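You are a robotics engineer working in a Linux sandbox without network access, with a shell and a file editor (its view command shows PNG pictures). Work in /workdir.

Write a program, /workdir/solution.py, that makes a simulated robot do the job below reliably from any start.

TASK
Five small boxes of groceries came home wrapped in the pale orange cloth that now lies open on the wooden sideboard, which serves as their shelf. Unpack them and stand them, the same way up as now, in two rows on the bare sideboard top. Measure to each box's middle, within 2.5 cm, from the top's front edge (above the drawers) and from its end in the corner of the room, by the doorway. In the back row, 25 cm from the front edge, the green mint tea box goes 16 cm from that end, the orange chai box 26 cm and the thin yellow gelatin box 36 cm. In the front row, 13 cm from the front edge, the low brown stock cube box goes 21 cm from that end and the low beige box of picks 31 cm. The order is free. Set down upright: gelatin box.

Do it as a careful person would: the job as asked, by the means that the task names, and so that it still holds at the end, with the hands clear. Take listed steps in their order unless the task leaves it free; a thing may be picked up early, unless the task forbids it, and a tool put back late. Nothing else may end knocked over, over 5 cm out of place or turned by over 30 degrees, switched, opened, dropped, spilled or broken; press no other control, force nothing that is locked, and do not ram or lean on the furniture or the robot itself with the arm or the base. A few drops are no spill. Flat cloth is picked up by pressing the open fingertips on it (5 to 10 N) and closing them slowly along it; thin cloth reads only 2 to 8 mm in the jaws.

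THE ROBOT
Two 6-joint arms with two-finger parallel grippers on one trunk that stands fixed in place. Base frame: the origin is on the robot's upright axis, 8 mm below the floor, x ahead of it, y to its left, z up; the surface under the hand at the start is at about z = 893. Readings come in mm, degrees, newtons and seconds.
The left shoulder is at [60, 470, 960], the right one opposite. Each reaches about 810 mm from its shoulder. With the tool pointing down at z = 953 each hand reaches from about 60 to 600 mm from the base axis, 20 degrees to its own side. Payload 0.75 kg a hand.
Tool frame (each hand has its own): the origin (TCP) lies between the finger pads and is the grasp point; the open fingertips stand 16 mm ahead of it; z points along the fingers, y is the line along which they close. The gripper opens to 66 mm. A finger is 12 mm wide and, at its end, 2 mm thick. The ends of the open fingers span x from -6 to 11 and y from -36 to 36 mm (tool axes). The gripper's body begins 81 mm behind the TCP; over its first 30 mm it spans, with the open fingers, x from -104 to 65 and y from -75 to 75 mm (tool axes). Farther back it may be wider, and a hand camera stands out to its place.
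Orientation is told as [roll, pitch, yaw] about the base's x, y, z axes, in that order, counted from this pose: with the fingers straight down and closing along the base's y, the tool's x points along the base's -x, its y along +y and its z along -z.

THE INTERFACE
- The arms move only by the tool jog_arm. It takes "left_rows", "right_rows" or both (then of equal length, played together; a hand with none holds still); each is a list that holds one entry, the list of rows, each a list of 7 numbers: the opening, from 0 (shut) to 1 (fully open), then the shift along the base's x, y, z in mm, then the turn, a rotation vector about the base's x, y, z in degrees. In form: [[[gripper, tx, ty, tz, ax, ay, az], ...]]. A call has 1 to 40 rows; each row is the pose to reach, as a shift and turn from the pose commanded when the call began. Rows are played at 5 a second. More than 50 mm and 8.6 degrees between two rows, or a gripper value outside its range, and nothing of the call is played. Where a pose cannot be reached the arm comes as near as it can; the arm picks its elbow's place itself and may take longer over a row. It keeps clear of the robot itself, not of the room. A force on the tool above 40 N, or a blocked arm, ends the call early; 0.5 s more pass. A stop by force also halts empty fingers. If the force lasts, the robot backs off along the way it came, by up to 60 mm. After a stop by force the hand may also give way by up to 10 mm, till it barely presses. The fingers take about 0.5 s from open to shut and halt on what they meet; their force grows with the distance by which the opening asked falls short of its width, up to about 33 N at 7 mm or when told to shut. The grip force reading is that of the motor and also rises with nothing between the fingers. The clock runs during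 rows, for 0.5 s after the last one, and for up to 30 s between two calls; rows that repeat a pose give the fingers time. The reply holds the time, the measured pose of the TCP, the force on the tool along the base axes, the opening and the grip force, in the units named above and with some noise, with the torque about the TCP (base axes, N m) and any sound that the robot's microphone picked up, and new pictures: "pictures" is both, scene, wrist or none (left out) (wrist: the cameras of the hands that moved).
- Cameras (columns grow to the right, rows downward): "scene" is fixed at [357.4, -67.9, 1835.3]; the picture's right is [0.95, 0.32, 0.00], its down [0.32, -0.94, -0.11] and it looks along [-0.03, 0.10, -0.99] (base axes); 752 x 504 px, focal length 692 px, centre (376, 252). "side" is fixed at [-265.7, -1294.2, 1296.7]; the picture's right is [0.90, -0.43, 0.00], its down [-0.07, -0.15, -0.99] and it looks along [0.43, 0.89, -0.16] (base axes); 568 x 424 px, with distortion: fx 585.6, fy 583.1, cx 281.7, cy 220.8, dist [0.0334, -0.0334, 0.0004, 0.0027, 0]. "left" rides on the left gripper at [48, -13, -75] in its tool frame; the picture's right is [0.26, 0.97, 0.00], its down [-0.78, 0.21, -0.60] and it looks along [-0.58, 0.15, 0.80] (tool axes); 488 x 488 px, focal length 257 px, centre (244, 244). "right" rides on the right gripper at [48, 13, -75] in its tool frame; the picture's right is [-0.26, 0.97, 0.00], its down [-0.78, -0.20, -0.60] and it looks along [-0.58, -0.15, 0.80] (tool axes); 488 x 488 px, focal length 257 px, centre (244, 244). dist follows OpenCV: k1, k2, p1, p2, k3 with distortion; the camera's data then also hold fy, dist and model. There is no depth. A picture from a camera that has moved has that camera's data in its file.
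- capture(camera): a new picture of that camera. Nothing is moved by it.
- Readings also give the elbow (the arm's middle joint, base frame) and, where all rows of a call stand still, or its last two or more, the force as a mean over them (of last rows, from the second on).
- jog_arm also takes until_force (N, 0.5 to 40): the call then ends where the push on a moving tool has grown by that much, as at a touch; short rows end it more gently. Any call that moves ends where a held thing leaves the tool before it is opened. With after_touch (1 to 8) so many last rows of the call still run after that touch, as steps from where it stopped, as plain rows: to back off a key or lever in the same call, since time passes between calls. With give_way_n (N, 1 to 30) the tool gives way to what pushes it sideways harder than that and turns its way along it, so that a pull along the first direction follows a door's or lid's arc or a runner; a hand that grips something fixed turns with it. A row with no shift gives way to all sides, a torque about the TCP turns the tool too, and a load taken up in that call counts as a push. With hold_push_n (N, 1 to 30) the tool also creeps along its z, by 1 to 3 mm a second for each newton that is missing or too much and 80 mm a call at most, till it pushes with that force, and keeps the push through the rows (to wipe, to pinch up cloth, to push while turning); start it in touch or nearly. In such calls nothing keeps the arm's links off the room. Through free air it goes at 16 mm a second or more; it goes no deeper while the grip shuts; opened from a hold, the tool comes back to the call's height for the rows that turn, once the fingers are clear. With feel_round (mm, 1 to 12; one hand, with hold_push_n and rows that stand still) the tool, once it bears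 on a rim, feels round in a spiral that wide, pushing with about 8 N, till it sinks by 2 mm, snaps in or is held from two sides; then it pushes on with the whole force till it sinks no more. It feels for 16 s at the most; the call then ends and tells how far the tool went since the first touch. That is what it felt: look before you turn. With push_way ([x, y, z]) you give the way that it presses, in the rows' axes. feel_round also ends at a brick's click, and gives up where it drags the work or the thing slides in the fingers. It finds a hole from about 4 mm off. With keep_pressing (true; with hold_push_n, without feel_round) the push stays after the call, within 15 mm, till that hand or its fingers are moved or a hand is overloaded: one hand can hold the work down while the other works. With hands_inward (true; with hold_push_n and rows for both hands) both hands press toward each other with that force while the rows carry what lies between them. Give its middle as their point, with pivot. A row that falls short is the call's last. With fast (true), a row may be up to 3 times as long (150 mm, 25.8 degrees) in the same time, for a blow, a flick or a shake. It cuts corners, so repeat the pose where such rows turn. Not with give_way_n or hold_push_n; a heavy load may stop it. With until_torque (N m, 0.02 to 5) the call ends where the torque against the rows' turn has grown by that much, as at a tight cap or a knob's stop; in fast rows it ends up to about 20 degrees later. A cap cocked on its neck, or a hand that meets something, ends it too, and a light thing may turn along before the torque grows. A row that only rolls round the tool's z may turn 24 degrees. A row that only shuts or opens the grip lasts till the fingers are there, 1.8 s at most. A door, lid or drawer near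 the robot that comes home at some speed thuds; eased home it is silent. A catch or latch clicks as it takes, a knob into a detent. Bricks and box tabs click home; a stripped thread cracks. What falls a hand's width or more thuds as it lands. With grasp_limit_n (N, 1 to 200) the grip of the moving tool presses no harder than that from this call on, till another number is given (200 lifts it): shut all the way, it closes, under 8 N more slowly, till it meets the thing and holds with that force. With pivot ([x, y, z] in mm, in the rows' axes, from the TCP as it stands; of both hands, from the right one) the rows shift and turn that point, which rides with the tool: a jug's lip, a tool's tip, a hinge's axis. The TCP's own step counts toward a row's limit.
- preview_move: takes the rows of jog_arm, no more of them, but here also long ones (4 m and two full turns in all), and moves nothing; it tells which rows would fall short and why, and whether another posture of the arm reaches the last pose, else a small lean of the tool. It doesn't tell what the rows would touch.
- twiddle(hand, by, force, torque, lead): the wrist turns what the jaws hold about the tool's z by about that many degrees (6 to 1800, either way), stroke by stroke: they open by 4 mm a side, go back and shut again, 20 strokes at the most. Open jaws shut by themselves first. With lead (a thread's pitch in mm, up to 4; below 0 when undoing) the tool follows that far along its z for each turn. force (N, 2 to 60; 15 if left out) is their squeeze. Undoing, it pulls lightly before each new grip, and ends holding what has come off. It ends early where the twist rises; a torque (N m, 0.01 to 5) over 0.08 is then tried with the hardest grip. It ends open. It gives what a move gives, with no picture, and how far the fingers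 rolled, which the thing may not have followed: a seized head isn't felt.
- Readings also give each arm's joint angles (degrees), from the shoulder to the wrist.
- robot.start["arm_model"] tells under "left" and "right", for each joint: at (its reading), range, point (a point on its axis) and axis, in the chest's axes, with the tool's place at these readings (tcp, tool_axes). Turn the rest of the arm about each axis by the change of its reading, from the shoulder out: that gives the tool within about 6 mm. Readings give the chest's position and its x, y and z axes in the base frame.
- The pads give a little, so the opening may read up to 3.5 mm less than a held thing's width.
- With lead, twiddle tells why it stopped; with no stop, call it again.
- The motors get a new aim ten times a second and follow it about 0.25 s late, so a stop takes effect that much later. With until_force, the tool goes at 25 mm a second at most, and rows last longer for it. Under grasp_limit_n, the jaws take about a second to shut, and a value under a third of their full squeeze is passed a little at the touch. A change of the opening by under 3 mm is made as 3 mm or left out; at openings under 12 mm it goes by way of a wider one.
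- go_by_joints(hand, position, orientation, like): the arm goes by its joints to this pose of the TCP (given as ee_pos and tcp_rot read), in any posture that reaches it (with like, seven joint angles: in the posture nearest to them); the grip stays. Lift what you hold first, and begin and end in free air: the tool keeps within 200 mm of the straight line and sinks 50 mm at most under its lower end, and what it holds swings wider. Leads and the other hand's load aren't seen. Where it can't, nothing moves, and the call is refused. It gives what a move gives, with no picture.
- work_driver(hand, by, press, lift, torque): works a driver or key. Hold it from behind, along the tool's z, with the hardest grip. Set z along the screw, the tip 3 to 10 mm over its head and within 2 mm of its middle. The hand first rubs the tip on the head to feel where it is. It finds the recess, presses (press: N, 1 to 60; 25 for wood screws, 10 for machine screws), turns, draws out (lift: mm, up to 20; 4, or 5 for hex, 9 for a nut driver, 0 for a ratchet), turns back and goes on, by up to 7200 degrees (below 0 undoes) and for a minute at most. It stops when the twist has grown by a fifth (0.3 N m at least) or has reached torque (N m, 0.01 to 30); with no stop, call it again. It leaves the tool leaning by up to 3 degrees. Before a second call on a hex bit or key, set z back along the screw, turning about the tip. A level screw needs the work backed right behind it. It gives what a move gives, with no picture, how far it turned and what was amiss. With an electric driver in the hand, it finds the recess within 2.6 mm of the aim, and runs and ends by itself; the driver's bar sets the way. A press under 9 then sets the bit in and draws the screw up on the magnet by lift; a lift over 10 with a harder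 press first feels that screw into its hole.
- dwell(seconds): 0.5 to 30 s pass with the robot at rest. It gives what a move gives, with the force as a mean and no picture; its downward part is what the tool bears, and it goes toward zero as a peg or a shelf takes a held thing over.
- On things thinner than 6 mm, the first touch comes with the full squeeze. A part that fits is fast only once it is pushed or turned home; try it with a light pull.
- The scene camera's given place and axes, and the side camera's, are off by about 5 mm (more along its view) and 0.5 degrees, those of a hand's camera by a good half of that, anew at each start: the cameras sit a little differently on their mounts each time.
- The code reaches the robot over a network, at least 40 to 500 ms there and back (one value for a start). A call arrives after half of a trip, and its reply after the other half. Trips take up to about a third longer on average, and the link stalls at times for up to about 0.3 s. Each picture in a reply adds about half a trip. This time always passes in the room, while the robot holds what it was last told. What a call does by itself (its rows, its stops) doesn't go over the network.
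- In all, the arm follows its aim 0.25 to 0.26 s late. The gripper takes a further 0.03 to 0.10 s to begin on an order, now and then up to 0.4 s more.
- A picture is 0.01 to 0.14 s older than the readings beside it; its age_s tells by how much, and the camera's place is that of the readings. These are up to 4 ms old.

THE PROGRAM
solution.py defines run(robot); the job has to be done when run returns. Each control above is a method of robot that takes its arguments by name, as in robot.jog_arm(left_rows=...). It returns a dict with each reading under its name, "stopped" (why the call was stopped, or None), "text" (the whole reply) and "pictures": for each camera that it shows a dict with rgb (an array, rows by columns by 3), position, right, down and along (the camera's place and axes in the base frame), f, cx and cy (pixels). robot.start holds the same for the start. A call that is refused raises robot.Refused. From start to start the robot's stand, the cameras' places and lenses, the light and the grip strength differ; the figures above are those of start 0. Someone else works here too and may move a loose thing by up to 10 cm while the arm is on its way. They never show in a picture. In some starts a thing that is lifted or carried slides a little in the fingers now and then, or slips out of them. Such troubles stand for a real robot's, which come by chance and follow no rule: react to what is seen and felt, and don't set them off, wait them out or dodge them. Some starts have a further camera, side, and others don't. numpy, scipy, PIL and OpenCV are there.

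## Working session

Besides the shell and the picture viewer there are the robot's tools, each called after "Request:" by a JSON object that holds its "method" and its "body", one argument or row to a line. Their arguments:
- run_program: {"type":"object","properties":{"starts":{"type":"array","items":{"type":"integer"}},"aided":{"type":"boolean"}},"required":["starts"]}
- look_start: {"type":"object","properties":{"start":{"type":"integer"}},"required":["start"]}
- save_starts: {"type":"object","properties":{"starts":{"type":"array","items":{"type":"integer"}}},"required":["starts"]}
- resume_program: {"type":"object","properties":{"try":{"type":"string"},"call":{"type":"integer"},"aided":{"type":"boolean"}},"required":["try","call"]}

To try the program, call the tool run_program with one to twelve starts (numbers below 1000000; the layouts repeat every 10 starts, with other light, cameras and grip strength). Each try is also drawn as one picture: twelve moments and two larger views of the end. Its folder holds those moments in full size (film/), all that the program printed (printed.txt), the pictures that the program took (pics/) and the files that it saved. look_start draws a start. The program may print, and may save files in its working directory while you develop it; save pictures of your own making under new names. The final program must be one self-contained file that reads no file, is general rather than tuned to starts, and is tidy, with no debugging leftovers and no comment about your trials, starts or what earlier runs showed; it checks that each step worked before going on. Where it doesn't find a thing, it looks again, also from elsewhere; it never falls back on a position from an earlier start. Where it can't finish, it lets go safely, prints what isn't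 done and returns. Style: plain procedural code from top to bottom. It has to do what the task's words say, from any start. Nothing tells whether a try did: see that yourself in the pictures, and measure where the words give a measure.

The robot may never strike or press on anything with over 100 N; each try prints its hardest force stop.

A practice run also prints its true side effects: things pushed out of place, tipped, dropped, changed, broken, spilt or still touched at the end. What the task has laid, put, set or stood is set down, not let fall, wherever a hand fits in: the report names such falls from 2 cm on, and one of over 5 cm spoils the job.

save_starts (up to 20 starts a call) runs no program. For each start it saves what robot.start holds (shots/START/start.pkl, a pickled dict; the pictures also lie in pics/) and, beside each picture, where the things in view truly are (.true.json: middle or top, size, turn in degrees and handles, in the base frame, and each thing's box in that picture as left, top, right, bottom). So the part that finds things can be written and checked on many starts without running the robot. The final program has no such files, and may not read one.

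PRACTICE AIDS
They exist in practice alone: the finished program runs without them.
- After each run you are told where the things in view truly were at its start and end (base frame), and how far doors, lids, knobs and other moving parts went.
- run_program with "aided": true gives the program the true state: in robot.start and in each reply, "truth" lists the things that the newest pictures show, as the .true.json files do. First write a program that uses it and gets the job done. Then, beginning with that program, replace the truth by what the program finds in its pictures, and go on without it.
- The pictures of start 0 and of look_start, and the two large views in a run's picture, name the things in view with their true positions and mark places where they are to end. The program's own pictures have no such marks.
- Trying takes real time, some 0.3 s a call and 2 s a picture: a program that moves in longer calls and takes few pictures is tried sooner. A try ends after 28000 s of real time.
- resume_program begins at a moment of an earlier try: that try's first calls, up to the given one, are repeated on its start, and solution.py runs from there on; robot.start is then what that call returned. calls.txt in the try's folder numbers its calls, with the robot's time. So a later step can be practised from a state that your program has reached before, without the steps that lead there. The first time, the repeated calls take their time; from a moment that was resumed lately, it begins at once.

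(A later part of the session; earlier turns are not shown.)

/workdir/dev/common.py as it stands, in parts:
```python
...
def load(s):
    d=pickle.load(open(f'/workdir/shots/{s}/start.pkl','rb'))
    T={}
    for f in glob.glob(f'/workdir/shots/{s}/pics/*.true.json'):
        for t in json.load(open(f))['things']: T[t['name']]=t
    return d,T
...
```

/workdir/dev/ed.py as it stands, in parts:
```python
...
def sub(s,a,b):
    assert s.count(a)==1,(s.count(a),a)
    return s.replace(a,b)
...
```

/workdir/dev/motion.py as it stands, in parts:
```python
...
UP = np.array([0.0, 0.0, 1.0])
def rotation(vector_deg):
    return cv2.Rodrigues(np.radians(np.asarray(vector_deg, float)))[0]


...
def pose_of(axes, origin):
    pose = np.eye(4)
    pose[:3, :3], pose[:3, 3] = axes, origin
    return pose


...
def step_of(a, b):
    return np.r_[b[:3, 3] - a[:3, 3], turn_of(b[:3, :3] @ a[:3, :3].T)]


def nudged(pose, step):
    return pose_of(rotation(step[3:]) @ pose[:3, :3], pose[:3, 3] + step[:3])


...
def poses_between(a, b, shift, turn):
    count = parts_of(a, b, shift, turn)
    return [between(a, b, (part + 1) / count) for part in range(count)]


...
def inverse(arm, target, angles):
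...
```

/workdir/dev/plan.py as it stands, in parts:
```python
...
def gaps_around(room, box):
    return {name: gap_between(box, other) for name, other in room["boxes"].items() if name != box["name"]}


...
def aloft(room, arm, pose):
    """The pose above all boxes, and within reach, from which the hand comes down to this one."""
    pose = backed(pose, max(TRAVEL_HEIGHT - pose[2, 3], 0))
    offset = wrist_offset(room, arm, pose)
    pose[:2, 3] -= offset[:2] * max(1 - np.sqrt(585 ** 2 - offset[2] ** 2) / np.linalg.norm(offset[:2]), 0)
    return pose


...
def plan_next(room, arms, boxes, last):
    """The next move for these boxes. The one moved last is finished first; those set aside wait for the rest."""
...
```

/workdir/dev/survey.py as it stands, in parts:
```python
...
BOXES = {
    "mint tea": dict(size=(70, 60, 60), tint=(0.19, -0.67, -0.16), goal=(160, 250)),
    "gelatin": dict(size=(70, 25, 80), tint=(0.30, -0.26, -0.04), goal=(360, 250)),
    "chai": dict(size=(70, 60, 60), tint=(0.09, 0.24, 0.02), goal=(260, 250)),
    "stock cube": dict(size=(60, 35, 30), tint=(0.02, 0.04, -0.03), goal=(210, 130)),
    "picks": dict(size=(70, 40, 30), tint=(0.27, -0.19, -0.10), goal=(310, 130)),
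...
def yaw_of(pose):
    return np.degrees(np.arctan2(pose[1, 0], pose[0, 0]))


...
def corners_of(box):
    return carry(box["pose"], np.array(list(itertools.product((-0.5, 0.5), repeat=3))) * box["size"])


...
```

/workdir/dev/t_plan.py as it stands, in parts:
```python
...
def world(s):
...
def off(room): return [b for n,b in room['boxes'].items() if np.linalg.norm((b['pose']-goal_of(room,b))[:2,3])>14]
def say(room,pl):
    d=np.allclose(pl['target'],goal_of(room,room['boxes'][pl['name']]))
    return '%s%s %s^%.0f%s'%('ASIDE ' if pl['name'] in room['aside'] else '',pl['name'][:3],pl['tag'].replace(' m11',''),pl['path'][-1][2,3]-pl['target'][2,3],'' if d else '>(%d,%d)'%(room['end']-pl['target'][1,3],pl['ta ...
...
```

```bash
cd /workdir/dev; cat job.py
```

```text
from plan import *


def hand_pose(room, arm):
    return nudged(np.linalg.inv(room["top"]) @ arm["tool"], arm["error"])


def move(robot, room, arm, pose, pace=30, **options):
    """Moves the hand to a true pose in the top's frame."""
    return jog(robot, arm, room["top"] @ nudged(pose, -arm["error"]), pace, **options)


def park(robot, arm):
    """Takes the hand off the sideboard and out of the scene camera's way."""
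    rest = pose_of(rotation(UP * 90 * arm["side"]) @ np.diag([1, -1, -1]), (130, 230 * arm["side"], 1110))
    for pace in (35, 20, 10):
        if not jog(robot, arm, rest, pace)["stopped"]:
            break


def refit(view, camera, bodies, name):
    """Fits again from beside a fit, in case it has caught on the wrong edges or the named box stands tilted."""
    fits = [(camera["score"], camera, bodies)]
    for x, y in ((5, 0), (-5, 0), (0, 5), (0, -5)):
        moved = dict(camera, pose=nudged(camera["pose"], np.array([x, y, 0, 0, 0, 0])))
        fit = fit_edges(view, moved, [dict(body, pose=body["expected"]) for body in bodies], FINE, 12)
        fits.append((fit[0]["score"] - 0.1, *fit))
    _, camera, bodies = max(fits, key=lambda fit: fit[0])
    for tilt in ((9, 0, 0), (-9, 0, 0), (0, 6, 0), (0, -6, 0)):
        tilted = [dict(body, **thing_at(body["pose"] @ pose_of(rotation(tilt), 0), body["spread"]))
                  if body["name"] == name else body for body in bodies]
        fit = fit_edges(view, camera, tilted, FINE, 12)
        fits.append((fit[0]["score"] - 0.4, *fit))
    log('   refit', np.argmax([f[0] for f in fits]), np.array([f[0] for f in fits]))  #dev
    return max(fits, key=lambda fit: fit[0])[1:]


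def locate(room, arm, reply, name=None, close=False):
    """Finds from its picture where the hand truly is. False if the boxes don't stand where they were seen before."""
    picture = reply["pictures"][arm["name"]]
    if not arm["mount_seen"]:
        find_mount(arm, picture)
    view, guess = hand_view(arm, picture), hand_pose(room, arm) @ arm["mount"]
    bodies = [thing_at(box["pose"], [2.5, 2.5, 2.5, 2, 2, 2.5] if other == name else [1.5, 1.5, 2, 0.7, 0.7, 1.5],
                       name=other, **BOXES[other]) for other, box in room["boxes"].items()]
    bodies.append(dict(top_body(room["end"]), name="top", spread=np.array([3, 3, 1, 0.1, 0.1, 0.3])))
    if close:
        camera = thing_at(guess, [3, 3, 3, 1, 1, 1])
    else:
        camera = find_camera(view, thing_at(guess, [10, 10, 10, 3, 3, 3]), bodies, 50)[0]
    camera, bodies = refit(view, *fit_edges(view, camera, bodies, FINE, 12), name)
    error = step_of(np.linalg.inv(room["top"]) @ arm["tool"], camera["pose"] @ np.linalg.inv(arm["mount"]))
    log('  LOOK', keep('look', picture=picture, camera=camera["pose"], guess=guess, bodies=bodies, before=room["boxes"], mount=arm["mount"], width=arm["width"], close=close, name=name, end=room["end"]), 'err', error, ' '.join('%s %.2f/%.0f' % (b["name"][:3], b["match"], b["shown"]) for b in bodies), 'score %.1f' % camera["score"])  #dev
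    boxes = {box["name"]: box for box in bodies[:-1]}
    gone = [room["boxes"][other] for other, box in boxes.items()
            if box["match"] < (0.3 if other == name else 0.2) and box["shown"] > 6
            and not is_vacant(room, room["boxes"][other])]
    room["vacant"] += gone
    if gone or camera["score"] < 0.5 or (np.abs(error) > [40, 40, 40, 10, 10, 10]).any():
        return False
    if name:
        needed = max(0.3, (0.7 if len(room["failed"][name]) < 2 else 0.5) * room["boxes"][name]["match"])
        if boxes[name]["match"] < needed or boxes[name]["shown"] < 2.5:
            return False
    arm["error"], room["boxes"] = error, boxes
    return True


def all_found(room):
    return room["end"] is not None and len(room["boxes"]) == len(BOXES)


def search_by_hand(robot, room, arm):
    """Looks down on the top with a hand camera from several places, for the top's end and for missing boxes."""
    side, ahead = arm["side"], np.diag([-1, 1, -1])
    halfway = pose_of(ahead, (20, 220 * side, 220))
    move(robot, room, arm, halfway)
    for x, y in ((150, 180), (150, 120), (190, 250), (110, 310)):
        pose = pose_of(rotation([-25 * side, 0, 0]) @ rotation(UP * 90 * side) @ ahead, (x, y * side, 220))
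        if all_found(room) or (side < 0 and y > 200):
            break
        reply = move(robot, room, arm, aloft(room, arm, pose), pictures="wrist")
        located = locate(room, arm, reply)
        view, camera = hand_view(arm, reply["pictures"][arm["name"]]), hand_pose(room, arm) @ arm["mount"]
        if located and room["end"] is None:
            room["end"] = find_end(view, camera)
        if len(room["boxes"]) < len(BOXES):
            room["boxes"] = {**find_boxes(room, view, camera), **room["boxes"]}
        log('  SEARCH', located, room["end"], list(room["boxes"]))  #dev
    move(robot, room, arm, halfway)
    park(robot, arm)


def survey(robot, room, arms):
    """Finds the boxes, and whatever else is on the top, with the scene camera; the hands look for what it misses."""
    picture = robot.capture(camera="scene")["pictures"]["scene"]
    view, camera = view_of(picture), room["scene"]
    room["end"] = room["end"] or find_end(view, camera)
    unseen = {name: box for name, box in room["boxes"].items()
              if not in_sight(view, pixels(view, camera, corners_of(box))).all() and not is_vacant(room, box)}
    room["boxes"] = {**find_boxes(room, view, camera), **unseen}
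    log('SURVEY', keep('scene', picture=picture, scene=camera, end=room["end"], boxes=room["boxes"], top=room["top"]), 'end', room["end"], 'unseen', list(unseen), *['\n      %s %s %.0f m%.2f/%.2f' % (k, b["pose"][:2, 3] - [0, room["end"] or 0], yaw_of(b["pose"]), b.get("merit", 9), b.get("alt", 0)) for k, b in room["boxes"].items()])  #dev
    for arm in arms:
        if not all_found(room):
            search_by_hand(robot, room, arm)
    map_ground(room, view, camera)


def seen_in_hand(arm, reply, box, hold):
    """The tool's pose in the frame of the box that it holds, which may have settled between the pads, or slid."""
    view, eye = hand_view(arm, reply["pictures"][arm["name"]]), thing_at(arm["mount"], LOCKED)
    settle = np.r_[0, -hold[1, 3], 0, np.degrees(np.cross(hold[:3, 1], [0, np.sign(hold[1, 1]), 0]))]
    slides = [np.array([0, 0, sunk, 0, swung, 0]) for sunk in (0, 7, -5, 14, 21, 28) for swung in (0, -10, 10)]
    best, seen = 0.3, hold
    for step in [0 * settle, 0.5 * settle] + [settle + slide for slide in slides]:
        body = thing_at(np.linalg.inv(nudged(hold, step)), [6, 1, 6, 2, 6, 2], size=box["size"])
        body, = fit_edges(view, eye, [body], FINE, 12)[1]
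        merit = body["match"] - 0.003 * np.abs(step).sum()
        if merit > best:
            best, seen = merit, np.linalg.inv(body["pose"])
    log('  HELD', keep('held', picture=reply["pictures"][arm["name"]], camera=arm["mount"], bodies=[dict(body, pose=np.linalg.inv(seen))], mount=arm["mount"], width=arm["width"]), '%.2f' % best, 'slid', step_of(hold, seen))  #dev
    return seen


def holding(plan):
    return BOXES[plan["name"]]["size"][1] - 7 < plan["arm"]["width"] < plan["span"] + 3.5


def reach_round(robot, room, plan):
    """Brings the open fingers down on both sides of a box, correcting by the hand camera. True once they are there."""
    arm, name, hold = plan["arm"], plan["name"], plan["hold"]
    slack = (plan["opening"] - plan["span"]) / 2
    near = backed(hold, BOXES[name]["size"][2] / 2 + 8 - carry(hold, hand_cloud(plan["opening"]))[:, 2].min())
    arm["grip"] = plan["opening"] / JAW
    reply = move(robot, room, arm, aloft(room, arm, room["boxes"][name]["pose"] @ hold), pictures="wrist")
    log('  ', true_box(reply, name))  #dev
    if not locate(room, arm, reply, name):
        return False
    for _ in range(5):
        reply = move(robot, room, arm, room["boxes"][name]["pose"] @ near, 14, learn=True, pictures="wrist")
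        if not locate(room, arm, reply, name, close=True):
            return False
        miss = step_of(near, np.linalg.inv(room["boxes"][name]["pose"]) @ hand_pose(room, arm))
        log('  near miss', miss, true_box(reply, name))  #dev
        if abs(miss[1]) < 0.4 * slack:
            break
    reply = move(robot, room, arm, room["boxes"][name]["pose"] @ hold, 8, pictures="wrist")
    if not locate(room, arm, reply, name, close=True):
        return False
    miss = step_of(hold, np.linalg.inv(room["boxes"][name]["pose"]) @ hand_pose(room, arm))
    log('  grasp miss', miss, true_box(reply, name))  #dev
    return (np.abs(miss) < [10, slack + 1, 9, 8, 10, 10]).all()


def set_down(robot, room, plan, hold, target):
    """Lowers the box in small steps till it sinks no further, then eases the push off again."""
    arm, box = plan["arm"], room["boxes"][plan["name"]]
    pose, level = target @ hold, np.inf
    for depth in range(1, 27, 5):
        reply = move(robot, room, arm, raised(pose, -depth), 6, pictures="wrist")
        if not holding(plan):
            log('  lost in set down', true_box(reply, box["name"]))  #dev
            return
        hold = seen_in_hand(arm, reply, box, hold)
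        box["pose"] = hand_pose(room, arm) @ np.linalg.inv(hold)
        log('  down', depth, step_of(target, box["pose"]), true_box(reply, box["name"]))  #dev
        if reply["stopped"]:
            return
        if level - box["pose"][2, 3] < 2.5:
            break
        level = box["pose"][2, 3]
    held_back = hand_pose(room, arm)[2, 3] - pose[2, 3] + depth
    play_rows(robot, arm, [(0, 0, np.clip(held_back - 1, 0, 30), 0, 0, 0)])


def transfer(robot, room, plan):
    """Takes a box and sets it down at the plan's target. Returns what went wrong, if anything did."""
    if not reach_round(robot, room, plan):
        return "it was not where the fingers went for it"
    arm, path, box = plan["arm"], plan["path"], room["boxes"][plan["name"]]
    set_jaw(robot, arm, 0)
    if not holding(plan):
        return "the jaws did not close on it"
    origin, hold = box["pose"], np.linalg.inv(box["pose"]) @ hand_pose(room, arm)
    log('  closed miss', step_of(plan["hold"], hold))  #dev
    for leg, pose in enumerate(path):
        for pace in (14, 8, 5):
            reply = move(robot, room, arm, pose @ hold, pace, pictures="wrist")
            log('  ', true_box(reply, plan["name"]))  #dev
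            if not holding(plan):
                return "it slipped out of the fingers"
            before, hold = hold, seen_in_hand(arm, reply, box, hold)
            if not reply["stopped"]:
                break
        sunk = hold[2, 3] - before[2, 3]
        if reply["stopped"] or (leg == 0 and sunk > 10):
            for back in path[:leg][::-1]:
                move(robot, room, arm, back @ hold, 10)
            set_down(robot, room, plan, hold, origin)
            return "the arm was stopped on the way" if reply["stopped"] else "it slid in the fingers as it was lifted"
        if sunk > 5 and pose is not path[-1]:
            move(robot, room, arm, pose @ hold, 8)
    set_down(robot, room, plan, hold, plan["target"])
    return None


def let_go(robot, room, plan):
    """Opens the fingers, draws them up clear of the box and looks at how it stands."""
    arm, name = plan["arm"], plan["name"]
    set_jaw(robot, arm, plan["opening"])
    here = hand_pose(room, arm)
    if here[2, 3] < TRAVEL_HEIGHT - 40:
        move(robot, room, arm, backed(here, 40), 10)
    reply = move(robot, room, arm, aloft(room, arm, here), pictures="wrist")
    log('  left', true_box(reply, name))  #dev
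    if not locate(room, arm, reply, name, close=True):
        log('  NOT SEEN after letting go')  #dev
        del room["boxes"][name]


def misplaced(room, tolerance):
    boxes = [room["boxes"][name] for name in BOXES if name in room["boxes"]]
    return [box for box in boxes if np.linalg.norm((box["pose"] - goal_of(room, box))[:2, 3]) > tolerance]


def find_room(robot):
    for _ in range(3):
        picture = robot.capture(camera="scene")["pictures"]["scene"]
        top = find_top(view_of(picture), camera_of(picture))
        if top is not None:
            return dict(top=top, scene=np.linalg.inv(top) @ camera_of(picture), end=None, boxes={}, vacant=[],
                        aside=[], failed={name: [] for name in BOXES})
    return None


def run(robot):
    arms = [make_arm(robot.start, name) for name in ("left", "right")]
    for arm in arms:
        find_mount(arm, robot.start["pictures"][arm["name"]])
        park(robot, arm)
    room = find_room(robot)
    if room:
        survey(robot, room, arms)
    if not room or room["end"] is None:
        print("not done: the edges of the sideboard top were not found, so no box was moved")
        return
    last = None
    for _ in range(28):
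        plan = plan_next(room, arms, misplaced(room, 14), last)
        plan = hook(globals(), robot, room, arms, plan)  #dev
        if not plan:
            break
        last, gripping = plan["name"], room["boxes"][plan["name"]]["pose"] @ plan["hold"]
        log('PLAN', plan["name"], plan["arm"]["name"], plan["tag"], *[p[:3, 3] - [0, room["end"], 0] for p in plan["path"]])  #dev
        trouble = transfer(robot, room, plan)
        if trouble:
            print(f"{plan['name']} box: {trouble}; looking again")
            log('TROUBLE', trouble)  #dev
            room["failed"][plan["name"]].append(gripping)
            last = None
        let_go(robot, room, plan)
        park(robot, plan["arm"])
        survey(robot, room, arms)
    log('FINAL', final_report(robot))  #dev
    for name in BOXES.keys() - room["boxes"].keys():
        print(f"not done: the {name} box was not found standing on the top")
    for box in misplaced(room, 22):
        print(f"not done: the {box['name']} box could not be brought to its place")
```

```bash
cd /workdir/dev; mkdir -p old/v15; cp motion.py vision.py survey.py hand.py plan.py job.py build.py old/v15/; cat ed.py; python build.py final; cd ..; wc -l solution.py; awk 'length>120{print FILENAME": "FNR": "length}' solution.py; grep -nE 'log\(|keep\(|hook\(|"tag"|#dev|truth' solution.py; python -m pyflakes solution.py 2>&1 | head; python - <<'E'
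import re
s=open('/workdir/solution.py').read()
for n in re.findall(r'^def (\w+)',s,re.M):
    if len(re.findall(r'\b'+n+r'\b',s))<2: print('unused',n)
E
ls /workdir /workdir/tries 2>/dev/null | head -80
```

```text
import re
def sub(s,a,b):
    assert s.count(a)==1,(s.count(a),a)
    return s.replace(a,b)
def fn(s,name,new):
    m=re.search(r'^def %s\(.*?(?=^def |^@|\Z)'%name,s,re.S|re.M);return (s[:m.start()]+new.strip('\n')+('\n\n\n' if new else '')+s[m.end():]).rstrip('\n')+'\n'
997 solution.py
solution.py: 300: 121
solution.py: 428: 121
solution.py: 645: 121
solution.py: 742: 124
179:    red, green, blue = cv2.split(np.log(picture["rgb"].astype(np.float32) + 15))
python3.13: No module named pyflakes
unused run
/workdir:
dev
fallback_v1.py
pics
runs
shots
solution.py
start0
v
```

```bash
cd /workdir/dev; cat t_plan.py; python - <<'E'
import pickle
s=pickle.load(open('/workdir/shots/0/start.pkl','rb'))
for n in ('left','right'):
    print(s['arm_model'][n]['range'], s['arm_model'][n]['at'], s['arm_model'][n]['point'][:2])
E
```

```text
import sys
from common import *
from plan import *
import time
FULL={'mint tea':'mint tea box','chai':'chai box','gelatin':'gelatin box','stock cube':'stock cubes box','picks':'picks box'}
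def world(s):
    d,T=load(s);arms=[make_arm(d,h) for h in('left','right')]
    TP=table_pose(T);end=(TP[:3,3]@TP[:3,1]);top=TP@standing(0,-end,0,0);I=np.linalg.inv(top)
    room=dict(top=top,end=end,boxes={k:thing_at(I@true_pose(T[FULL[k]]),LOCKED,name=k,**BOXES[k]) for k in BOXES},aside=[],failed={k:[] for k in BOXES})
    g=grid(range(25,340,8),range(-600,int(end)-20,8),0).reshape(-1,3)[:,:2]
    room['clutter']=spatial.cKDTree(g[np.linalg.norm(g-carry(I,np.array(T['key dish']['centre']))[:2],axis=1)<88])
    C=np.float32(carry(I,np.array(T['microfibre cloth']['corners']))[:,:2]);ins=np.array([cv2.pointPolygonTest(C,tuple(p),False)>0 for p in g])
    room['cloth'],room['bare']=spatial.cKDTree(g[ins]),spatial.cKDTree(g[~ins])
    return room,arms
def off(room): return [b for n,b in room['boxes'].items() if np.linalg.norm((b['pose']-goal_of(room,b))[:2,3])>14]
def say(room,pl):
    d=np.allclose(pl['target'],goal_of(room,room['boxes'][pl['name']]))
    return '%s%s %s^%.0f%s'%('ASIDE ' if pl['name'] in room['aside'] else '',pl['name'][:3],pl['tag'].replace(' m11',''),pl['path'][-1][2,3]-pl['target'][2,3],'' if d else '>(%d,%d)'%(room['end']-pl['target'][1,3],pl['target'][0,3]))
def episode(seed,disturb=True):
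    rng=np.random.default_rng(seed);room,arms=world(seed%10);out=[];t0=time.time();last=None;when=rng.integers(0,7) if disturb else -1;ev=None
    for i in range(20):
        pl=plan_next(room,arms,off(room),last)
        if not pl: break
        last=pl['name'];b=room['boxes'][last]
        if i==when:
            for _ in range(100):
                t=rng.uniform(0,6.28);r=rng.uniform(40,100);p=nudged(b['pose'],np.r_[r*np.cos(t),r*np.sin(t),0,0,0,rng.normal(0,8)]);c=corners_of(dict(b,pose=p))
                if min(gaps_around(room,dict(b,pose=p)).values())>5 and c[:,0].min()>5 and c[:,0].max()<355 and room['clutter'].query(c[:,:2])[0].min()>8: break
            b['pose']=p;ev=(last,room['end']-p[1,3],p[0,3]);out.append('MOVED %s(%d,%d,%d) gap %d'%(last[:3],*ev[1:],yaw_of(p),min(gaps_around(room,b).values())));continue
        out.append(say(room,pl));b['pose']=nudged(pl['target'],rng.normal(0,1,6)*[4,3,0,0,0,1.5]*disturb)
    return seed,not off(room),out,time.time()-t0,ev
if __name__=='__main__':
    if len(sys.argv)<2:
        for s in range(10): print(s,' | '.join(episode(s,False)[2]))
    else:
        from multiprocessing import Pool
        R=Pool().map(episode,range(int(sys.argv[1])),4);pickle.dump(R,open('/tmp/mc.pkl','wb'))
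        print('stuck',sum(not r[1] for r in R),'of',sum(r[4] is not None for r in R),'time max',max(r[3] for r in R),{k:sum(any(k in o for o in r[2]) for r in R) for k in('ASIDE','m6','m2',',3,','^52','^80','^105')})
        for r in R:
            if not r[1]: print(r[0],' | '.join(r[2][[o[0] for o in r[2]].index('M') if r[4] else 0:][:6]),len(r[2]))
[[-175.0, 175.0], [-104.0, 70.0], [0.0, 0.0], [2.0, 178.0], [-175.0, 175.0], [-105.0, 126.0], [-175.0, 175.0]] [38.55, -1.04, 0.0, 87.03, -0.04, 94.62, 38.39] [[60.0, 470.0, -48.0], [60.0, 470.0, 0.0]]
[[-175.0, 175.0], [-104.0, 70.0], [0.0, 0.0], [2.0, 178.0], [-175.0, 175.0], [-105.0, 126.0], [-175.0, 175.0]] [61.03, 22.0, 0.0, 55.6, 0.02, 103.24, 60.93] [[60.0, -470.0, -48.1], [60.0, -470.0, 0.0]]
```

```bash
cd /workdir/dev; cat common.py devlog.py digest.py; ls ../runs | tail -20; ls ../runs/$(ls ../runs | tail -1)
```

```text
import pickle, json, glob, numpy as np, cv2
from PIL import Image
def load(s):
    d=pickle.load(open(f'/workdir/shots/{s}/start.pkl','rb'))
    T={}
    for f in glob.glob(f'/workdir/shots/{s}/pics/*.true.json'):
        for t in json.load(open(f))['things']: T[t['name']]=t
    return d,T
def proj(p,X):
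    X=np.asarray(X,float)-np.asarray(p['position'])
    z=X@np.asarray(p['along'])
    return np.stack([p['cx']+p['f']*(X@np.asarray(p['right']))/z,p['cy']+p['f']*(X@np.asarray(p['down']))/z],-1)
def frame(T):
    t=T['sideboard top'];a=np.radians(t['yaw'])
    u=-np.array([np.cos(a),np.sin(a),0]);v=np.array([u[1],-u[0],0])
    return np.array(t['top'],float),u,v
def mosaic(ims,cols,fn=None,scale=1):
    H=max(i.shape[0] for i in ims);W=max(i.shape[1] for i in ims)
    rows=(len(ims)+cols-1)//cols
    M=np.zeros((rows*H,cols*W,3),np.uint8)
    for k,i in enumerate(ims): M[(k//cols)*H:(k//cols)*H+i.shape[0],(k%cols)*W:(k%cols)*W+i.shape[1]]=i
    if scale!=1: M=cv2.resize(M,None,fx=scale,fy=scale,interpolation=cv2.INTER_AREA if scale<1 else cv2.INTER_CUBIC)
    if fn: Image.fromarray(M).save(fn)
    return M
def corners(t):
    a=np.radians(t['yaw']);ex=np.array([np.cos(a),np.sin(a),0]);ey=np.array([-np.sin(a),np.cos(a),0]);ez=np.array([0,0,1.])
    L,W,H=t['size'];c=np.array(t['centre'],float)
    return np.array([c+i*L/2*ex+j*W/2*ey+k*H/2*ez for i in(-1,1) for j in(-1,1) for k in (-1,1)])
EDG=[(a,b) for a in range(8) for b in range(a+1,8) if bin(a^b).count('1')==1]
def drawbox(im,p,C,col=(255,0,0),sc=1):
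    if ((C-p['position'])@p['along']).min()<5: return
    q=(proj(p,C)+.5)*sc-.5
    for a,b in EDG: cv2.line(im,tuple((q[a]*16).astype(int)),tuple((q[b]*16).astype(int)),col,1,cv2.LINE_AA,4)
NAMES={'mint':'mint tea box','chai':'chai box','gelatin':'gelatin box','stock':'stock cubes box','picks':'picks box'}
def table_pose(T):
    c,u,v=frame(T);P=np.eye(4);P[:3,:3]=np.stack([v,u,[0,0,1]],1);P[:3,3]=c+u*670.5-v*182.5;return P
def true_pose(t):
    a=np.radians(t['yaw']);P=np.eye(4);P[:2,:2]=[[np.cos(a),-np.sin(a)],[np.sin(a),np.cos(a)]];P[:3,3]=t['centre'];return P
def logs():
    for run,ss in (('006',(10,13,16)),('007',(11,12,17,18))):
        for s in ss: yield (s,)+pickle.load(open(f'/workdir/runs/{run}_start{s}/log.pkl','rb'))
def scenes():
    for s,T,L in logs():
        for tag,h,tool,q,r in L:
            if tag=='park' and 'scene' in r['pictures']: yield f'p{s}',r['pictures']['scene'],T
    for s in range(20):
        d,T=load(s);yield f's{s}',d['pictures']['scene'],T
def pic(run,n):
    f=glob.glob(f'/workdir/runs/{run}/pics/{n}*.png')[0] if isinstance(n,str) else glob.glob(f'/workdir/runs/{run}/pics/{n:03d}_*.png')[0]
    return dict(json.load(open(f[:-4]+'.json')),rgb=np.array(Image.open(f).convert('RGB')))
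import numpy as np, pickle, os, cv2
np.set_printoptions(precision=1,suppress=True,linewidth=220)
_S={'n':0}
def log(*a):
    if 'f' not in _S: _S['f']=open('out.txt','w',buffering=1)
    print(*a,file=_S['f'])
def keep(tag,**data):
    _S['n']+=1;os.makedirs('keep',exist_ok=True)
    pickle.dump(data,open('keep/%03d_%s.pkl'%(_S['n'],tag),'wb'));return _S['n']
def truth_of(reply):
    t=reply.get('truth')
    if not t: return {}
    return {x['name']:x for x in (t['things'] if isinstance(t,dict) else t)}
def true_box(reply,name):
    for k,t in truth_of(reply).items():
        if k[:4]==name[:4]: return 'TRUE %s yaw %s tilt %s'%(t['centre'],t['yaw'],t['tilt'])
    return ''
GOALS={'mint tea box':(160,250),'chai box':(260,250),'gelatin box':(360,250),'stock cubes box':(210,130),'picks box':(310,130)}
def final_report(robot):
    if not truth_of(robot.start): return ''
    from common import table_pose
    T={**truth_of(robot.start),**truth_of(robot.capture(camera='scene'))};P=np.linalg.inv(table_pose(T));o=[]
    for k,(a,b) in GOALS.items():
        p=P@np.r_[T[k]['centre'],1];o.append('%s(%d,%d) t%d'%(k[:3],-p[1]-a,p[0]-b,T[k]['tilt']))
    return ' '.join(o)
def hook(G,robot,room,arms,plan):
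    if os.path.exists('/workdir/dev/force.py'):
        import force
        return force.hook(G,robot,room,arms,plan)
    return plan
"""python digest.py RUNGLOB [v]: one line per transfer (v) or only the odd ones"""
import sys,glob,re,numpy as np
V=len(sys.argv)>2
vec=lambda l:np.array(re.search(r'\[([^\]]*)\]',l).group(1).split(),float)
for f in sorted(glob.glob(f'/workdir/runs/{sys.argv[1]}/out.txt')):
    txt=open(f).read();parts=txt.split('PLAN ')
    mer={};
    for k,m,a in re.findall(r'\n +([a-z ]+) \[.*m(\d\.\d+)/(\d\.\d+)',txt): mer.setdefault(k[:3],[]).append((float(m),float(m)-float(a)))
    ns=txt.count('SURVEY');F=max(np.linalg.norm(vec(l[l.index(' F '):])) for l in txt.split('\n') if ' F [' in l)
    print(f.split('/')[-2],len(parts)-1,'moves','F%.0f'%F,' '.join('%s %.2f/%.2f%s'%(k,*np.min(v,0),'' if len(v)==ns else ' MISSED%d'%(ns-len(v))) for k,v in sorted(mer.items()) if k in('cha','sto') or len(v)<ns),*re.findall('FINAL.*',txt))
    for p in parts[1:]:
        L=p.split('\n');near=[float(vec(l)[1]) for l in L if 'near miss' in l];g=[vec(l)[:3] for l in L if 'grasp miss' in l];c=[vec(l)[:3] for l in L if 'closed miss' in l]
        held=[(float(l.split()[2]),vec(l)) for l in L if 'HELD' in l];down=[float(vec(l)[2]) for l in L if l.startswith('  down')]
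        stop=[l[l.index('q4'):] for l in L if 'jog' in l and len(l[l.index('q4'):].split())>2];tr=[l for l in L if 'TROUBLE' in l or 'NOT SEEN' in l or l[:4]=='STOP' or 'SEARCH' in l]
        odd=' m2' in L[0] or tr or stop or len(near)>3 or any(m<.4 or abs(v[2])>6 or abs(v[4])>5 for m,v in held) or len(down)>3 or (g and abs(g[-1][1])>2.4 and L[0][:3] in('min','cha'))
        if V or odd: print('   ',re.sub(' +',' ',L[0].split('[')[0]),'near',near,'g',*g,'c',*c,'held',' '.join('%.1f:%.0f,%.0f°'%(m,v[2],v[4]) for m,v in held),'down',down,*stop,*tr)
011_start34
012_start34
013_start20
013_start23
013_start27
013_start28
014_start22
014_start29
015_start31
015_start35
015_start36
015_start37
015_start38
015_start39
015_start40
015_start41
015_start42
015_start43
015_start44
015_start45
calls.txt
film
film.png
keep
out.txt
pics
printed.txt
solution.py
```

```bash
cd /workdir/dev; nproc; cat > t_turn.py <<'E'
from t_plan import *
import t_plan
def rest(arm): return pose_of(rotation(UP * 90 * arm["side"]) @ np.diag([1, -1, -1]), (130, 230 * arm["side"], 1110))
def ep(seed):
    rng=np.random.default_rng(seed);room,arms=world(seed%10);out=[];last=None;when=rng.integers(0,7)
    for arm in arms:
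        q=arm['angles']
        for p in poses_between(arm['tool'],rest(arm),30,6): q=inverse(arm,p,q)
        arm['q0']=q
    for i in range(20):
        pl=plan_next(room,arms,off(room),last)
        if not pl: break
        last=pl['name'];b=room['boxes'][last]
        if i==when:
            if seed%2: b=room['boxes'][list(BOXES)[rng.integers(5)]]
            for _ in range(100):
                t=rng.uniform(0,6.28);r=rng.uniform(40,100);p=nudged(b['pose'],np.r_[r*np.cos(t),r*np.sin(t),0,0,0,rng.normal(0,15)]);c=corners_of(dict(b,pose=p))
                if min(gaps_around(room,dict(b,pose=p)).values())>5 and c[:,0].min()>5 and c[:,0].max()<355 and room['clutter'].query(c[:,:2])[0].min()>8: break
            b['pose']=p;continue
        arm=pl['arm'];P=[rest(arm)]+[room['top']@p for p in [aloft(room,arm,b['pose']@pl['hold']),b['pose']@pl['hold']]+[p@pl['hold'] for p in pl['path']]+[aloft(room,arm,pl['target']@pl['hold'])]]+[rest(arm)]
        q=arm['q0'];Q=[]
        for a,c in zip(P,P[1:]):
            for p in poses_between(a,c,40,8): q=inverse(arm,p,q);Q.append(q)
        Q=np.array(Q)
        out.append((seed,say(room,pl),max(np.linalg.norm(step_of(a,c)[3:]) for a,c in zip(P,P[1:])),Q.min(0),Q.max(0),np.abs(Q[-1]-arm['q0']).max(),(room['end']-b['pose'][1,3],b['pose'][0,3],yaw_of(b['pose']))))
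        b['pose']=nudged(pl['target'],rng.normal(0,1,6)*[4,3,0,0,0,1.5])
    return out,not off(room)
if __name__=='__main__':
    from multiprocessing import Pool
    RR=Pool().map(ep,range(int(sys.argv[1])),4);R=[x for r in RR for x in r[0]]
    print('stuck',[i for i,r in enumerate(RR) if not r[1]])
    print(len(R),np.percentile([r[2] for r in R],[50,90,99,100]),np.min([r[3] for r in R],0),np.max([r[4] for r in R],0))
    for r in R:
        if r[2]>130 or r[5]>5 or r[3][5]<-170 or r[4][5]>170 or r[4][4]>124: print(r[0],r[1],'%.0f'%r[2],r[3],r[4],'%.0f'%r[5],np.array(r[6]))
E
time python t_turn.py 200
```

```text
2
stuck [33, 39, 65, 67, 73, 95, 109, 143, 161]
1367 [ 20.2  40.4  46.2 177. ] [ -17.5  -31.6   24.8  -20.3   30.9 -108.6] [ 73.8  59.5 122.9  57.  102.6 343.7]
113 min L10^25 177 [  8.8 -20.6  48.7 -10.   79.7 -13.3] [ 73.8  33.4 103.8   1.8 100.7 343.7] 360 [114.6 285.9  71.3]
real	1m17.409s
user	2m32.045s
sys	0m0.209s
```

```bash
cd /workdir/dev; python - <<'E'
from ed import *
s=open('t_plan.py').read()
s=sub(s,"        if i==when:\n","        if i==when:\n            if seed%2: b=room['boxes'][list(BOXES)[rng.integers(5)]];last=b['name']\n")
s=sub(s,"rng.normal(0,8)]","rng.normal(0,15)]")
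open('t_plan.py','w').write(s)
E
python t_plan.py 200; cd ../runs; grep -l -i "moved\|someone" */printed.txt | head; cat 015_start45/printed.txt | head -50
```

```text
stuck 9 of 181 time max 3.605884075164795 {'ASIDE': 0, 'm6': 68, 'm2': 17, ',3,': 10, '^52': 111, '^80': 2, '^105': 0}
33 MOVED cha(271,318,90) gap 25 | sto L20^52 8
39 MOVED cha(299,309,84) gap 5 | pic L5^25 8
65 MOVED min(152,309,94) gap 245 | gel L20^25 | cha L25^25 | pic L20^25 | sto R45^25>(563,120) | sto L15^52 7
67 MOVED cha(283,306,76) gap 18 | sto L15^52 7
73 MOVED cha(263,302,81) gap 29 | sto R40^25>(529,120) | sto L20^52 8
95 MOVED cha(249,298,88) gap 25 | pic L20^25 | sto R45^25>(563,120) | sto L15^52 7
109 MOVED cha(312,312,105) gap 21 | sto R40^25>(397,80) | sto L0^25 | pic L20^25 7
143 MOVED cha(248,304,95) gap 20 | sto L20^52 8
161 MOVED cha(277,316,94) gap 21 | pic R25^25>(517,120) | pic L20^25 9
```

```bash
cd /workdir/dev; python - <<'E'
import glob,re,numpy as np
for f in sorted(glob.glob('/workdir/runs/0[01]*/out.txt')):
    txt=open(f).read()
    if 'PLAN ' not in txt: continue
    prev=None;ev=[]
    for i,p in enumerate(txt.split('PLAN ')):
        cur={k:np.array(v.split(),float) for k,v in re.findall(r'\n +([a-z ]+) \[([^\]]*)\] -?\d+ m',p)}
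        if prev:
            for k in cur:
                if k in prev and np.linalg.norm(cur[k]-prev[k])>12 and (not p.startswith(k) or 'TROUBLE' in p): ev.append((i,p[:6],k,prev[k].round().tolist(),cur[k].round().tolist()))
        prev=cur or prev
    print(f.split('/')[-2],re.findall('TROUBLE.*',txt),ev)
E
```

```text
008_start12 ['TROUBLE the fingers did not get round it'] [(4, 'chai l', 'chai', [80.0, -376.0], [85.0, -319.0])]
009_start20 [] []
009_start23 [] []
009_start27 [] []
009_start28 [] []
010_start21 [] [(1, 'mint t', 'gelatin', [229.0, 66.0], [229.0, -472.0]), (1, 'mint t', 'picks', [178.0, -4.0], [178.0, -542.0]), (1, 'mint t', 'chai', [108.0, -75.0], [108.0, -613.0]), (1, 'mint t', 'stock cube', [228.0, -74.0], [228.0, -612.0])]
010_start22 [] [(1, 'mint t', 'gelatin', [228.0, 72.0], [228.0, -471.0]), (1, 'mint t', 'picks', [178.0, 2.0], [178.0, -542.0]), (1, 'mint t', 'stock cube', [228.0, -68.0], [228.0, -612.0]), (1, 'mint t', 'chai', [107.0, -68.0], [107.0, -612.0])]
010_start24 [] [(1, 'mint t', 'gelatin', [227.0, 54.0], [228.0, -474.0]), (1, 'mint t', 'picks', [176.0, -16.0], [176.0, -544.0]), (1, 'mint t', 'chai', [106.0, -87.0], [106.0, -615.0]), (1, 'mint t', 'stock cube', [227.0, -86.0], [227.0, -615.0])]
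010_start25 [] [(1, 'mint t', 'gelatin', [230.0, 53.0], [230.0, -469.0]), (1, 'mint t', 'picks', [179.0, -17.0], [179.0, -539.0]), (1, 'mint t', 'chai', [108.0, -87.0], [108.0, -610.0]), (1, 'mint t', 'stock cube', [229.0, -87.0], [229.0, -610.0])]
010_start26 ['TROUBLE it slipped out of the fingers'] [(4, 'stock ', 'stock cube', [227.0, -608.0], [169.0, -620.0])]
010_start29 [] []
010_start30 [] []
010_start31 ['TROUBLE it was not where the fingers went for it'] [(8, 'picks ', 'picks', [122.0, -362.0], [188.0, -312.0])]
012_start34 ['TROUBLE it was not where the fingers went for it'] []
013_start20 [] []
013_start23 [] []
013_start27 ['TROUBLE it slipped out of the fingers'] [(7, 'stock ', 'stock cube', [227.0, -610.0], [196.0, -605.0])]
013_start28 [] []
014_start22 [] [(1, 'mint t', 'gelatin', [228.0, 72.0], [228.0, -471.0]), (1, 'mint t', 'picks', [178.0, 2.0], [178.0, -542.0]), (1, 'mint t', 'stock cube', [228.0, -68.0], [228.0, -612.0])]
014_start29 [] []
015_start31 [] []
015_start35 ['TROUBLE it slipped out of the fingers'] [(1, 'mint t', 'gelatin', [228.0, 46.0], [228.0, -471.0]), (1, 'mint t', 'stock cube', [228.0, -95.0], [228.0, -611.0]), (1, 'mint t', 'picks', [178.0, -25.0], [178.0, -541.0]), (1, 'mint t', 'chai', [107.0, -94.0], [107.0, -611.0])]
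015_start36 [] []
015_start37 [] []
015_start38 [] []
015_start39 ['TROUBLE it was not where the fingers went for it'] []
015_start40 [] []
015_start41 [] []
015_start42 [] []
015_start43 ['TROUBLE it slid in the fingers as it was lifted'] [(1, 'mint t', 'gelatin', [229.0, 42.0], [229.0, -472.0]), (1, 'mint t', 'picks', [178.0, -28.0], [178.0, -542.0]), (1, 'mint t', 'chai', [108.0, -98.0], [108.0, -613.0]), (1, 'mint t', 'stock cube', [228.0, -97.0], [228.0, -612.0])]
015_start44 [] [(1, 'mint t', 'gelatin', [227.0, 38.0], [227.0, -472.0]), (1, 'mint t', 'picks', [177.0, -33.0], [177.0, -542.0]), (1, 'mint t', 'chai', [106.0, -103.0], [106.0, -613.0]), (1, 'mint t', 'stock cube', [227.0, -103.0], [227.0, -613.0])]
015_start45 [] []
```

```bash
cd /workdir/runs; for r in 015_start35 013_start27 010_start26; do echo == $r; grep -B26 "TROUBLE" $r/out.txt | grep -v refit | cut -c1-170 | tail -19; done; cat 015_start35/printed.txt
```

```text
== 015_start35
      mint tea [ 251.9 -157. ] 89 m0.72/0.00 
      picks [ 177.9 -541.3] 91 m0.63/0.00 
      chai [ 250.3 -257.3] 91 m0.60/0.00 
      stock cube [  76.3 -427.6] 86 m0.56/0.00
PLAN stock cube left L0 m11 [  76.3 -427.6   43. ] [ 130. -210.   40.]
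   jog left 11 miss [ 0.8 -6.1 -8.6  1.5  0.3  0. ] w 63.0 F [-14.7  15.9  -8.5] q4 71 
   TRUE [357.0, 134.0, 900.0] yaw 92.0 tilt 5
  LOOK 53 err [ -0.3  -8.6 -14.2  -0.5   0.6  -2.1] gel 0.65/0 min 0.00/0 pic 0.55/3 cha 0.00/0 sto 0.57/8 top 0.71/2 score 4.2
   jog left 8 miss [ 1.6  1.7  3.5  0.1 -0.1  0. ] w 60.0 F [ 2.2 -3.8  7.2] q4 86 
  LOOK 54 err [ -1.2  -8.8 -14.4  -0.    0.7  -2.3] gel 0.00/0 min 0.00/0 pic 0.40/2 cha 0.00/0 sto 0.46/8 top 0.70/2 score 2.5
  near miss [ 0.5 -2.   3.5  0.9 -2.5  0. ] TRUE [357.0, 134.0, 900.0] yaw 92.0 tilt 5
   jog left 6 miss [-1.2 -0.5 -0.3 -0.2  0.4 -0.1] w 60.0 F [ 1.9 -4.6  6.5] q4 92 
  LOOK 55 err [ -0.8  -8.5 -14.8   0.1   0.5  -2.4] gel 0.00/0 min 0.00/0 pic 0.43/2 cha 0.00/0 sto 0.54/8 top 0.61/2 score 3.0
  grasp miss [ 0.   1.  -0.8 -0.5 -0.3 -0. ] TRUE [357.0, 134.0, 900.0] yaw 92.0 tilt 5
   jaw 0 34.0
  closed miss [-0.1  0.7 -3.1 -0.5 -0.2  0.3]
STOP stopped in row 4 (left hand): the held thing left the tool; the commanded pose is now the measured one
   TRUE [360.0, 136.0, 900.0] yaw 88.0 tilt 5
TROUBLE it slipped out of the fingers
== 013_start27
  LOOK 61 err [ 9.4  6.6 -1.8 -0.  -0.3  0.7] gel 0.00/0 pic 0.00/0 min 0.00/0 sto 0.58/7 cha 0.00/0 top 0.74/1 score 2.8
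  grasp miss [-1.7 -1.  -0.9  0.2  0.1  0.1] TRUE [515.0, -15.0, 901.0] yaw 96.0 tilt 0
   jaw 0 36.0
  closed miss [-3.5 -1.  -0.8  0.   0.5 -0.1]
   jog left 4 miss [ 0.5  4.1 -5.9  0.7  0.5 -0. ] w 36.0 F [ 1.  -0.1 -8. ] q4 50 
   TRUE [519.0, -10.0, 919.0] yaw 100.0 tilt 1
  HELD 62 0.52 slid [-0.3  2.3  0.   1.4 -0.1 -4.4]
STOP time_s: 275.0
left_ee_pos: [411.8, -11.7, 946.5]
left_tcp_rot: [10.1, -34.9, -84.7]
left_force: [-1.6, 1.1, -1.4]
left_moment: [-0.16, -0.31, 0.07]
left_width: 17.3
left_finger_force: 0.0
left_joint angles: [50.6, 28.5, 0.0, 78.4, 15.6, 39.1, -40.1]
left_elbow: [183.7, 319.1, 1195.1]
right_ee_pos: [
   TRUE [484.0, -14.0, 901.0] yaw 105.0 tilt 0
TROUBLE it slipped out of the fingers
== 010_start26
left_force: [0.6, -1.2, 1.8]
left_moment: [0.15, 0.02, -0.01]
left_width: 66.1
left_finger_force: 0.0
left_joint angles: [73.5, -20.3, 0.0, 101.4, -0.1, 98.6, -16.5]
left_elbow: [46.0, 516.1, 1262.0]
right_ee_pos: [442.3, -37.6, 931.6]
right_tcp_rot: [-4.8, -42.7, 97.9]
right_force: [-2.9, -1.5, -0.2]
right_moment: [-0.01, -0.3, -0.23]
right_width: 4.6
right_finger_force: 0.1
right_joint angles: [37.7, 31.0, 0.0, 80.2, 45.4, 49.8, -82.8]
right_elbow: [223.0, -344.1, 1186.2]
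right joints allow a turn about the tool's z of: [250.0, -90.0]
chest position: [0.1, -0.1, 960.0]
chest axes: [[1.0, 0.0, 0.0], [0.0, 1.0, 0.0], [0.0, 0.0, 1.0]]
stopped in row 8 (right hand): the held thing left the tool; the commanded pose is now the measured one 35
TROUBLE it slipped out of the fingers
stock cube box: it slipped out of the fingers; looking again
```

```bash
cd /workdir/dev; python - <<'E'
import glob,re,numpy as np
vec=lambda l:np.array(re.search(r'\[([^\]]*)\]',l).group(1).split(),float)
for f in sorted(glob.glob('/workdir/runs/015*/out.txt')):
    L=open(f).read().split('\n');plan='';stage=''
    for i,l in enumerate(L):
        if l.startswith('PLAN'): plan=l[:28];stage='aloft'
        for k in('near miss','grasp miss','closed miss','HELD','  down','jaw 6','jaw 5','left TRUE','SURVEY'):
            if k in l: stage=k
        if ' F [' in l:
            F=vec(l[l.index(' F '):])
            if np.linalg.norm(F)>33: print(f.split('/')[-2],plan,'|',stage,'|',l[3:16],F,'%.0f'%np.linalg.norm(F),l[l.index('q4'):])
E
```

```text
015_start31 PLAN mint tea left L0 m11 [  | near miss | jog left 3 mi [ 23.3 -27.    4.9] 36 q4 41 
015_start31 PLAN chai left L0 m11 [  84. | HELD | jog left 6 mi [ 31.  -14.2   3.2] 34 q4 49 
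015_start31 PLAN chai left L0 m11 [  84. | jaw 6 | jog left 7 mi [-29.3  12.6  -9. ] 33 q4 41 
015_start31 PLAN stock cube left L10 m11 | aloft | jog left 14 m [-20.5  24.8 -11.6] 34 q4 38 
015_start31 PLAN picks left L10 m11 [  9 | aloft | jog left 14 m [-19.7  25.1 -10.9] 34 q4 37 
015_start35 PLAN gelatin left L15 m11 [  | aloft | jog left 16 m [-29.8  18.5 -13. ] 37 q4 35 
015_start35 PLAN chai left L25 m11 [ 107 | closed miss | jog left 4 mi [-22.5  25.5  -7.4] 35 q4 46 
015_start35 PLAN stock cube right R45 m1 | HELD | jog right 4 m [30.7 17.4  0. ] 35 q4 49 
015_start39 PLAN gelatin left L15 m11 [  | aloft | jog left 15 m [-27.1  19.  -12.6] 35 q4 38 
015_start39 PLAN stock cube right R25 m1 | aloft | jog right 16  [-27.4 -16.5  -9.9] 33 q4 41 
015_start39 PLAN stock cube right R25 m1 | HELD | jog right 4 m [27.1 18.7  2.7] 33 q4 53 
015_start39 PLAN stock cube left L0 m6 [ | aloft | jog left 13 m [-19.8  27.1 -12.3] 36 q4 40 
015_start40 PLAN gelatin right R45 m11 [ | closed miss | jog right 6 m [-25.7 -19.5  -8.6] 33 q4 39 
015_start40 PLAN stock cube right R30 m1 | HELD | jog right 20  [-17.5 -28.3  -6.3] 34 q4 41 
015_start40 PLAN picks right R10 m11 [ 1 | HELD | jog right 8 m [-19.1 -26.5  -7.5] 34 q4 40 
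015_start41 PLAN mint tea left L5 m11 [  | aloft | jog left 14 m [-21.9  22.7 -10.8] 33 q4 38 
015_start41 PLAN gelatin left L45 m11 [  | closed miss | jog left 4 mi [ 29.1 -17.6   0. ] 34 q4 52 
015_start42 PLAN chai right R0 m11 [ 107 | aloft | jog right 13  [-21.7 -25.3 -13.2] 36 q4 38 
015_start42 PLAN chai right R0 m11 [ 107 | jaw 6 | jog right 5 m [-18.  -24.7 -13.5] 33 q4 40 
015_start42 PLAN stock cube right R25 m1 | aloft | jog right 16  [-29.8 -17.8 -12.7] 37 q4 32 
015_start42 PLAN stock cube right R25 m1 | HELD | jog right 4 m [28.  19.3  3.1] 34 q4 52 
015_start43 PLAN mint tea left L0 m11 [  | near miss | jog left 3 mi [ 22.9 -24.4   5.9] 34 q4 44 
015_start44 PLAN stock cube right R30 m1 | aloft | jog right 17  [-29.7 -13.9 -11.4] 35 q4 41 
015_start44 PLAN stock cube right R30 m1 | near miss | jog right 6 m [-26.7 -19.8  -3.8] 33 q4 40 
015_start44 PLAN stock cube right R30 m1 | HELD | jog right 4 m [32.  20.1  2.3] 38 q4 44 
015_start44 PLAN stock cube left L10 m11 | aloft | jog left 14 m [-19.3  24.4 -12.2] 33 q4 36 
015_start44 PLAN picks right R30 m11 [ 1 | aloft | jog right 16  [-27.5 -19.1 -11.4] 35 q4 39 
015_start45 PLAN gelatin left L15 m11 [  | aloft | jog left 16 m [-28.9  17.8 -12.7] 36 q4 31 
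015_start45 PLAN gelatin left L15 m11 [  | aloft | jog left 4 mi [ 32.4 -20.4  10. ] 40 q4 37 
015_start45 PLAN chai left L20 m11 [ 108 | aloft | jog left 15 m [-23.6  27.2 -12.2] 38 q4 30 
015_start45 PLAN chai left L20 m11 [ 108 | near miss | jog left 3 mi [ 23.9 -30.2   6.2] 39 q4 41 
015_start45 PLAN chai left L20 m11 [ 108 | closed miss | jog left 4 mi [-23.2  28.4  -9.3] 38 q4 34 
015_start45 PLAN picks left L15 m11 [ 17 | aloft | jog left 15 m [-26.6  23.  -11.9] 37 q4 33 
015_start45 PLAN picks left L15 m11 [ 17 | closed miss | jog left 4 mi [-25.8  23.7  -7.7] 36 q4 39 
015_start45 PLAN stock cube left L10 m11 | aloft | jog left 14 m [-20.6  25.  -12.4] 35 q4 26 
015_start45 PLAN stock cube left L10 m11 | closed miss | jog left 6 mi [-21.6  28.2 -10.1] 37 q4 35 
```

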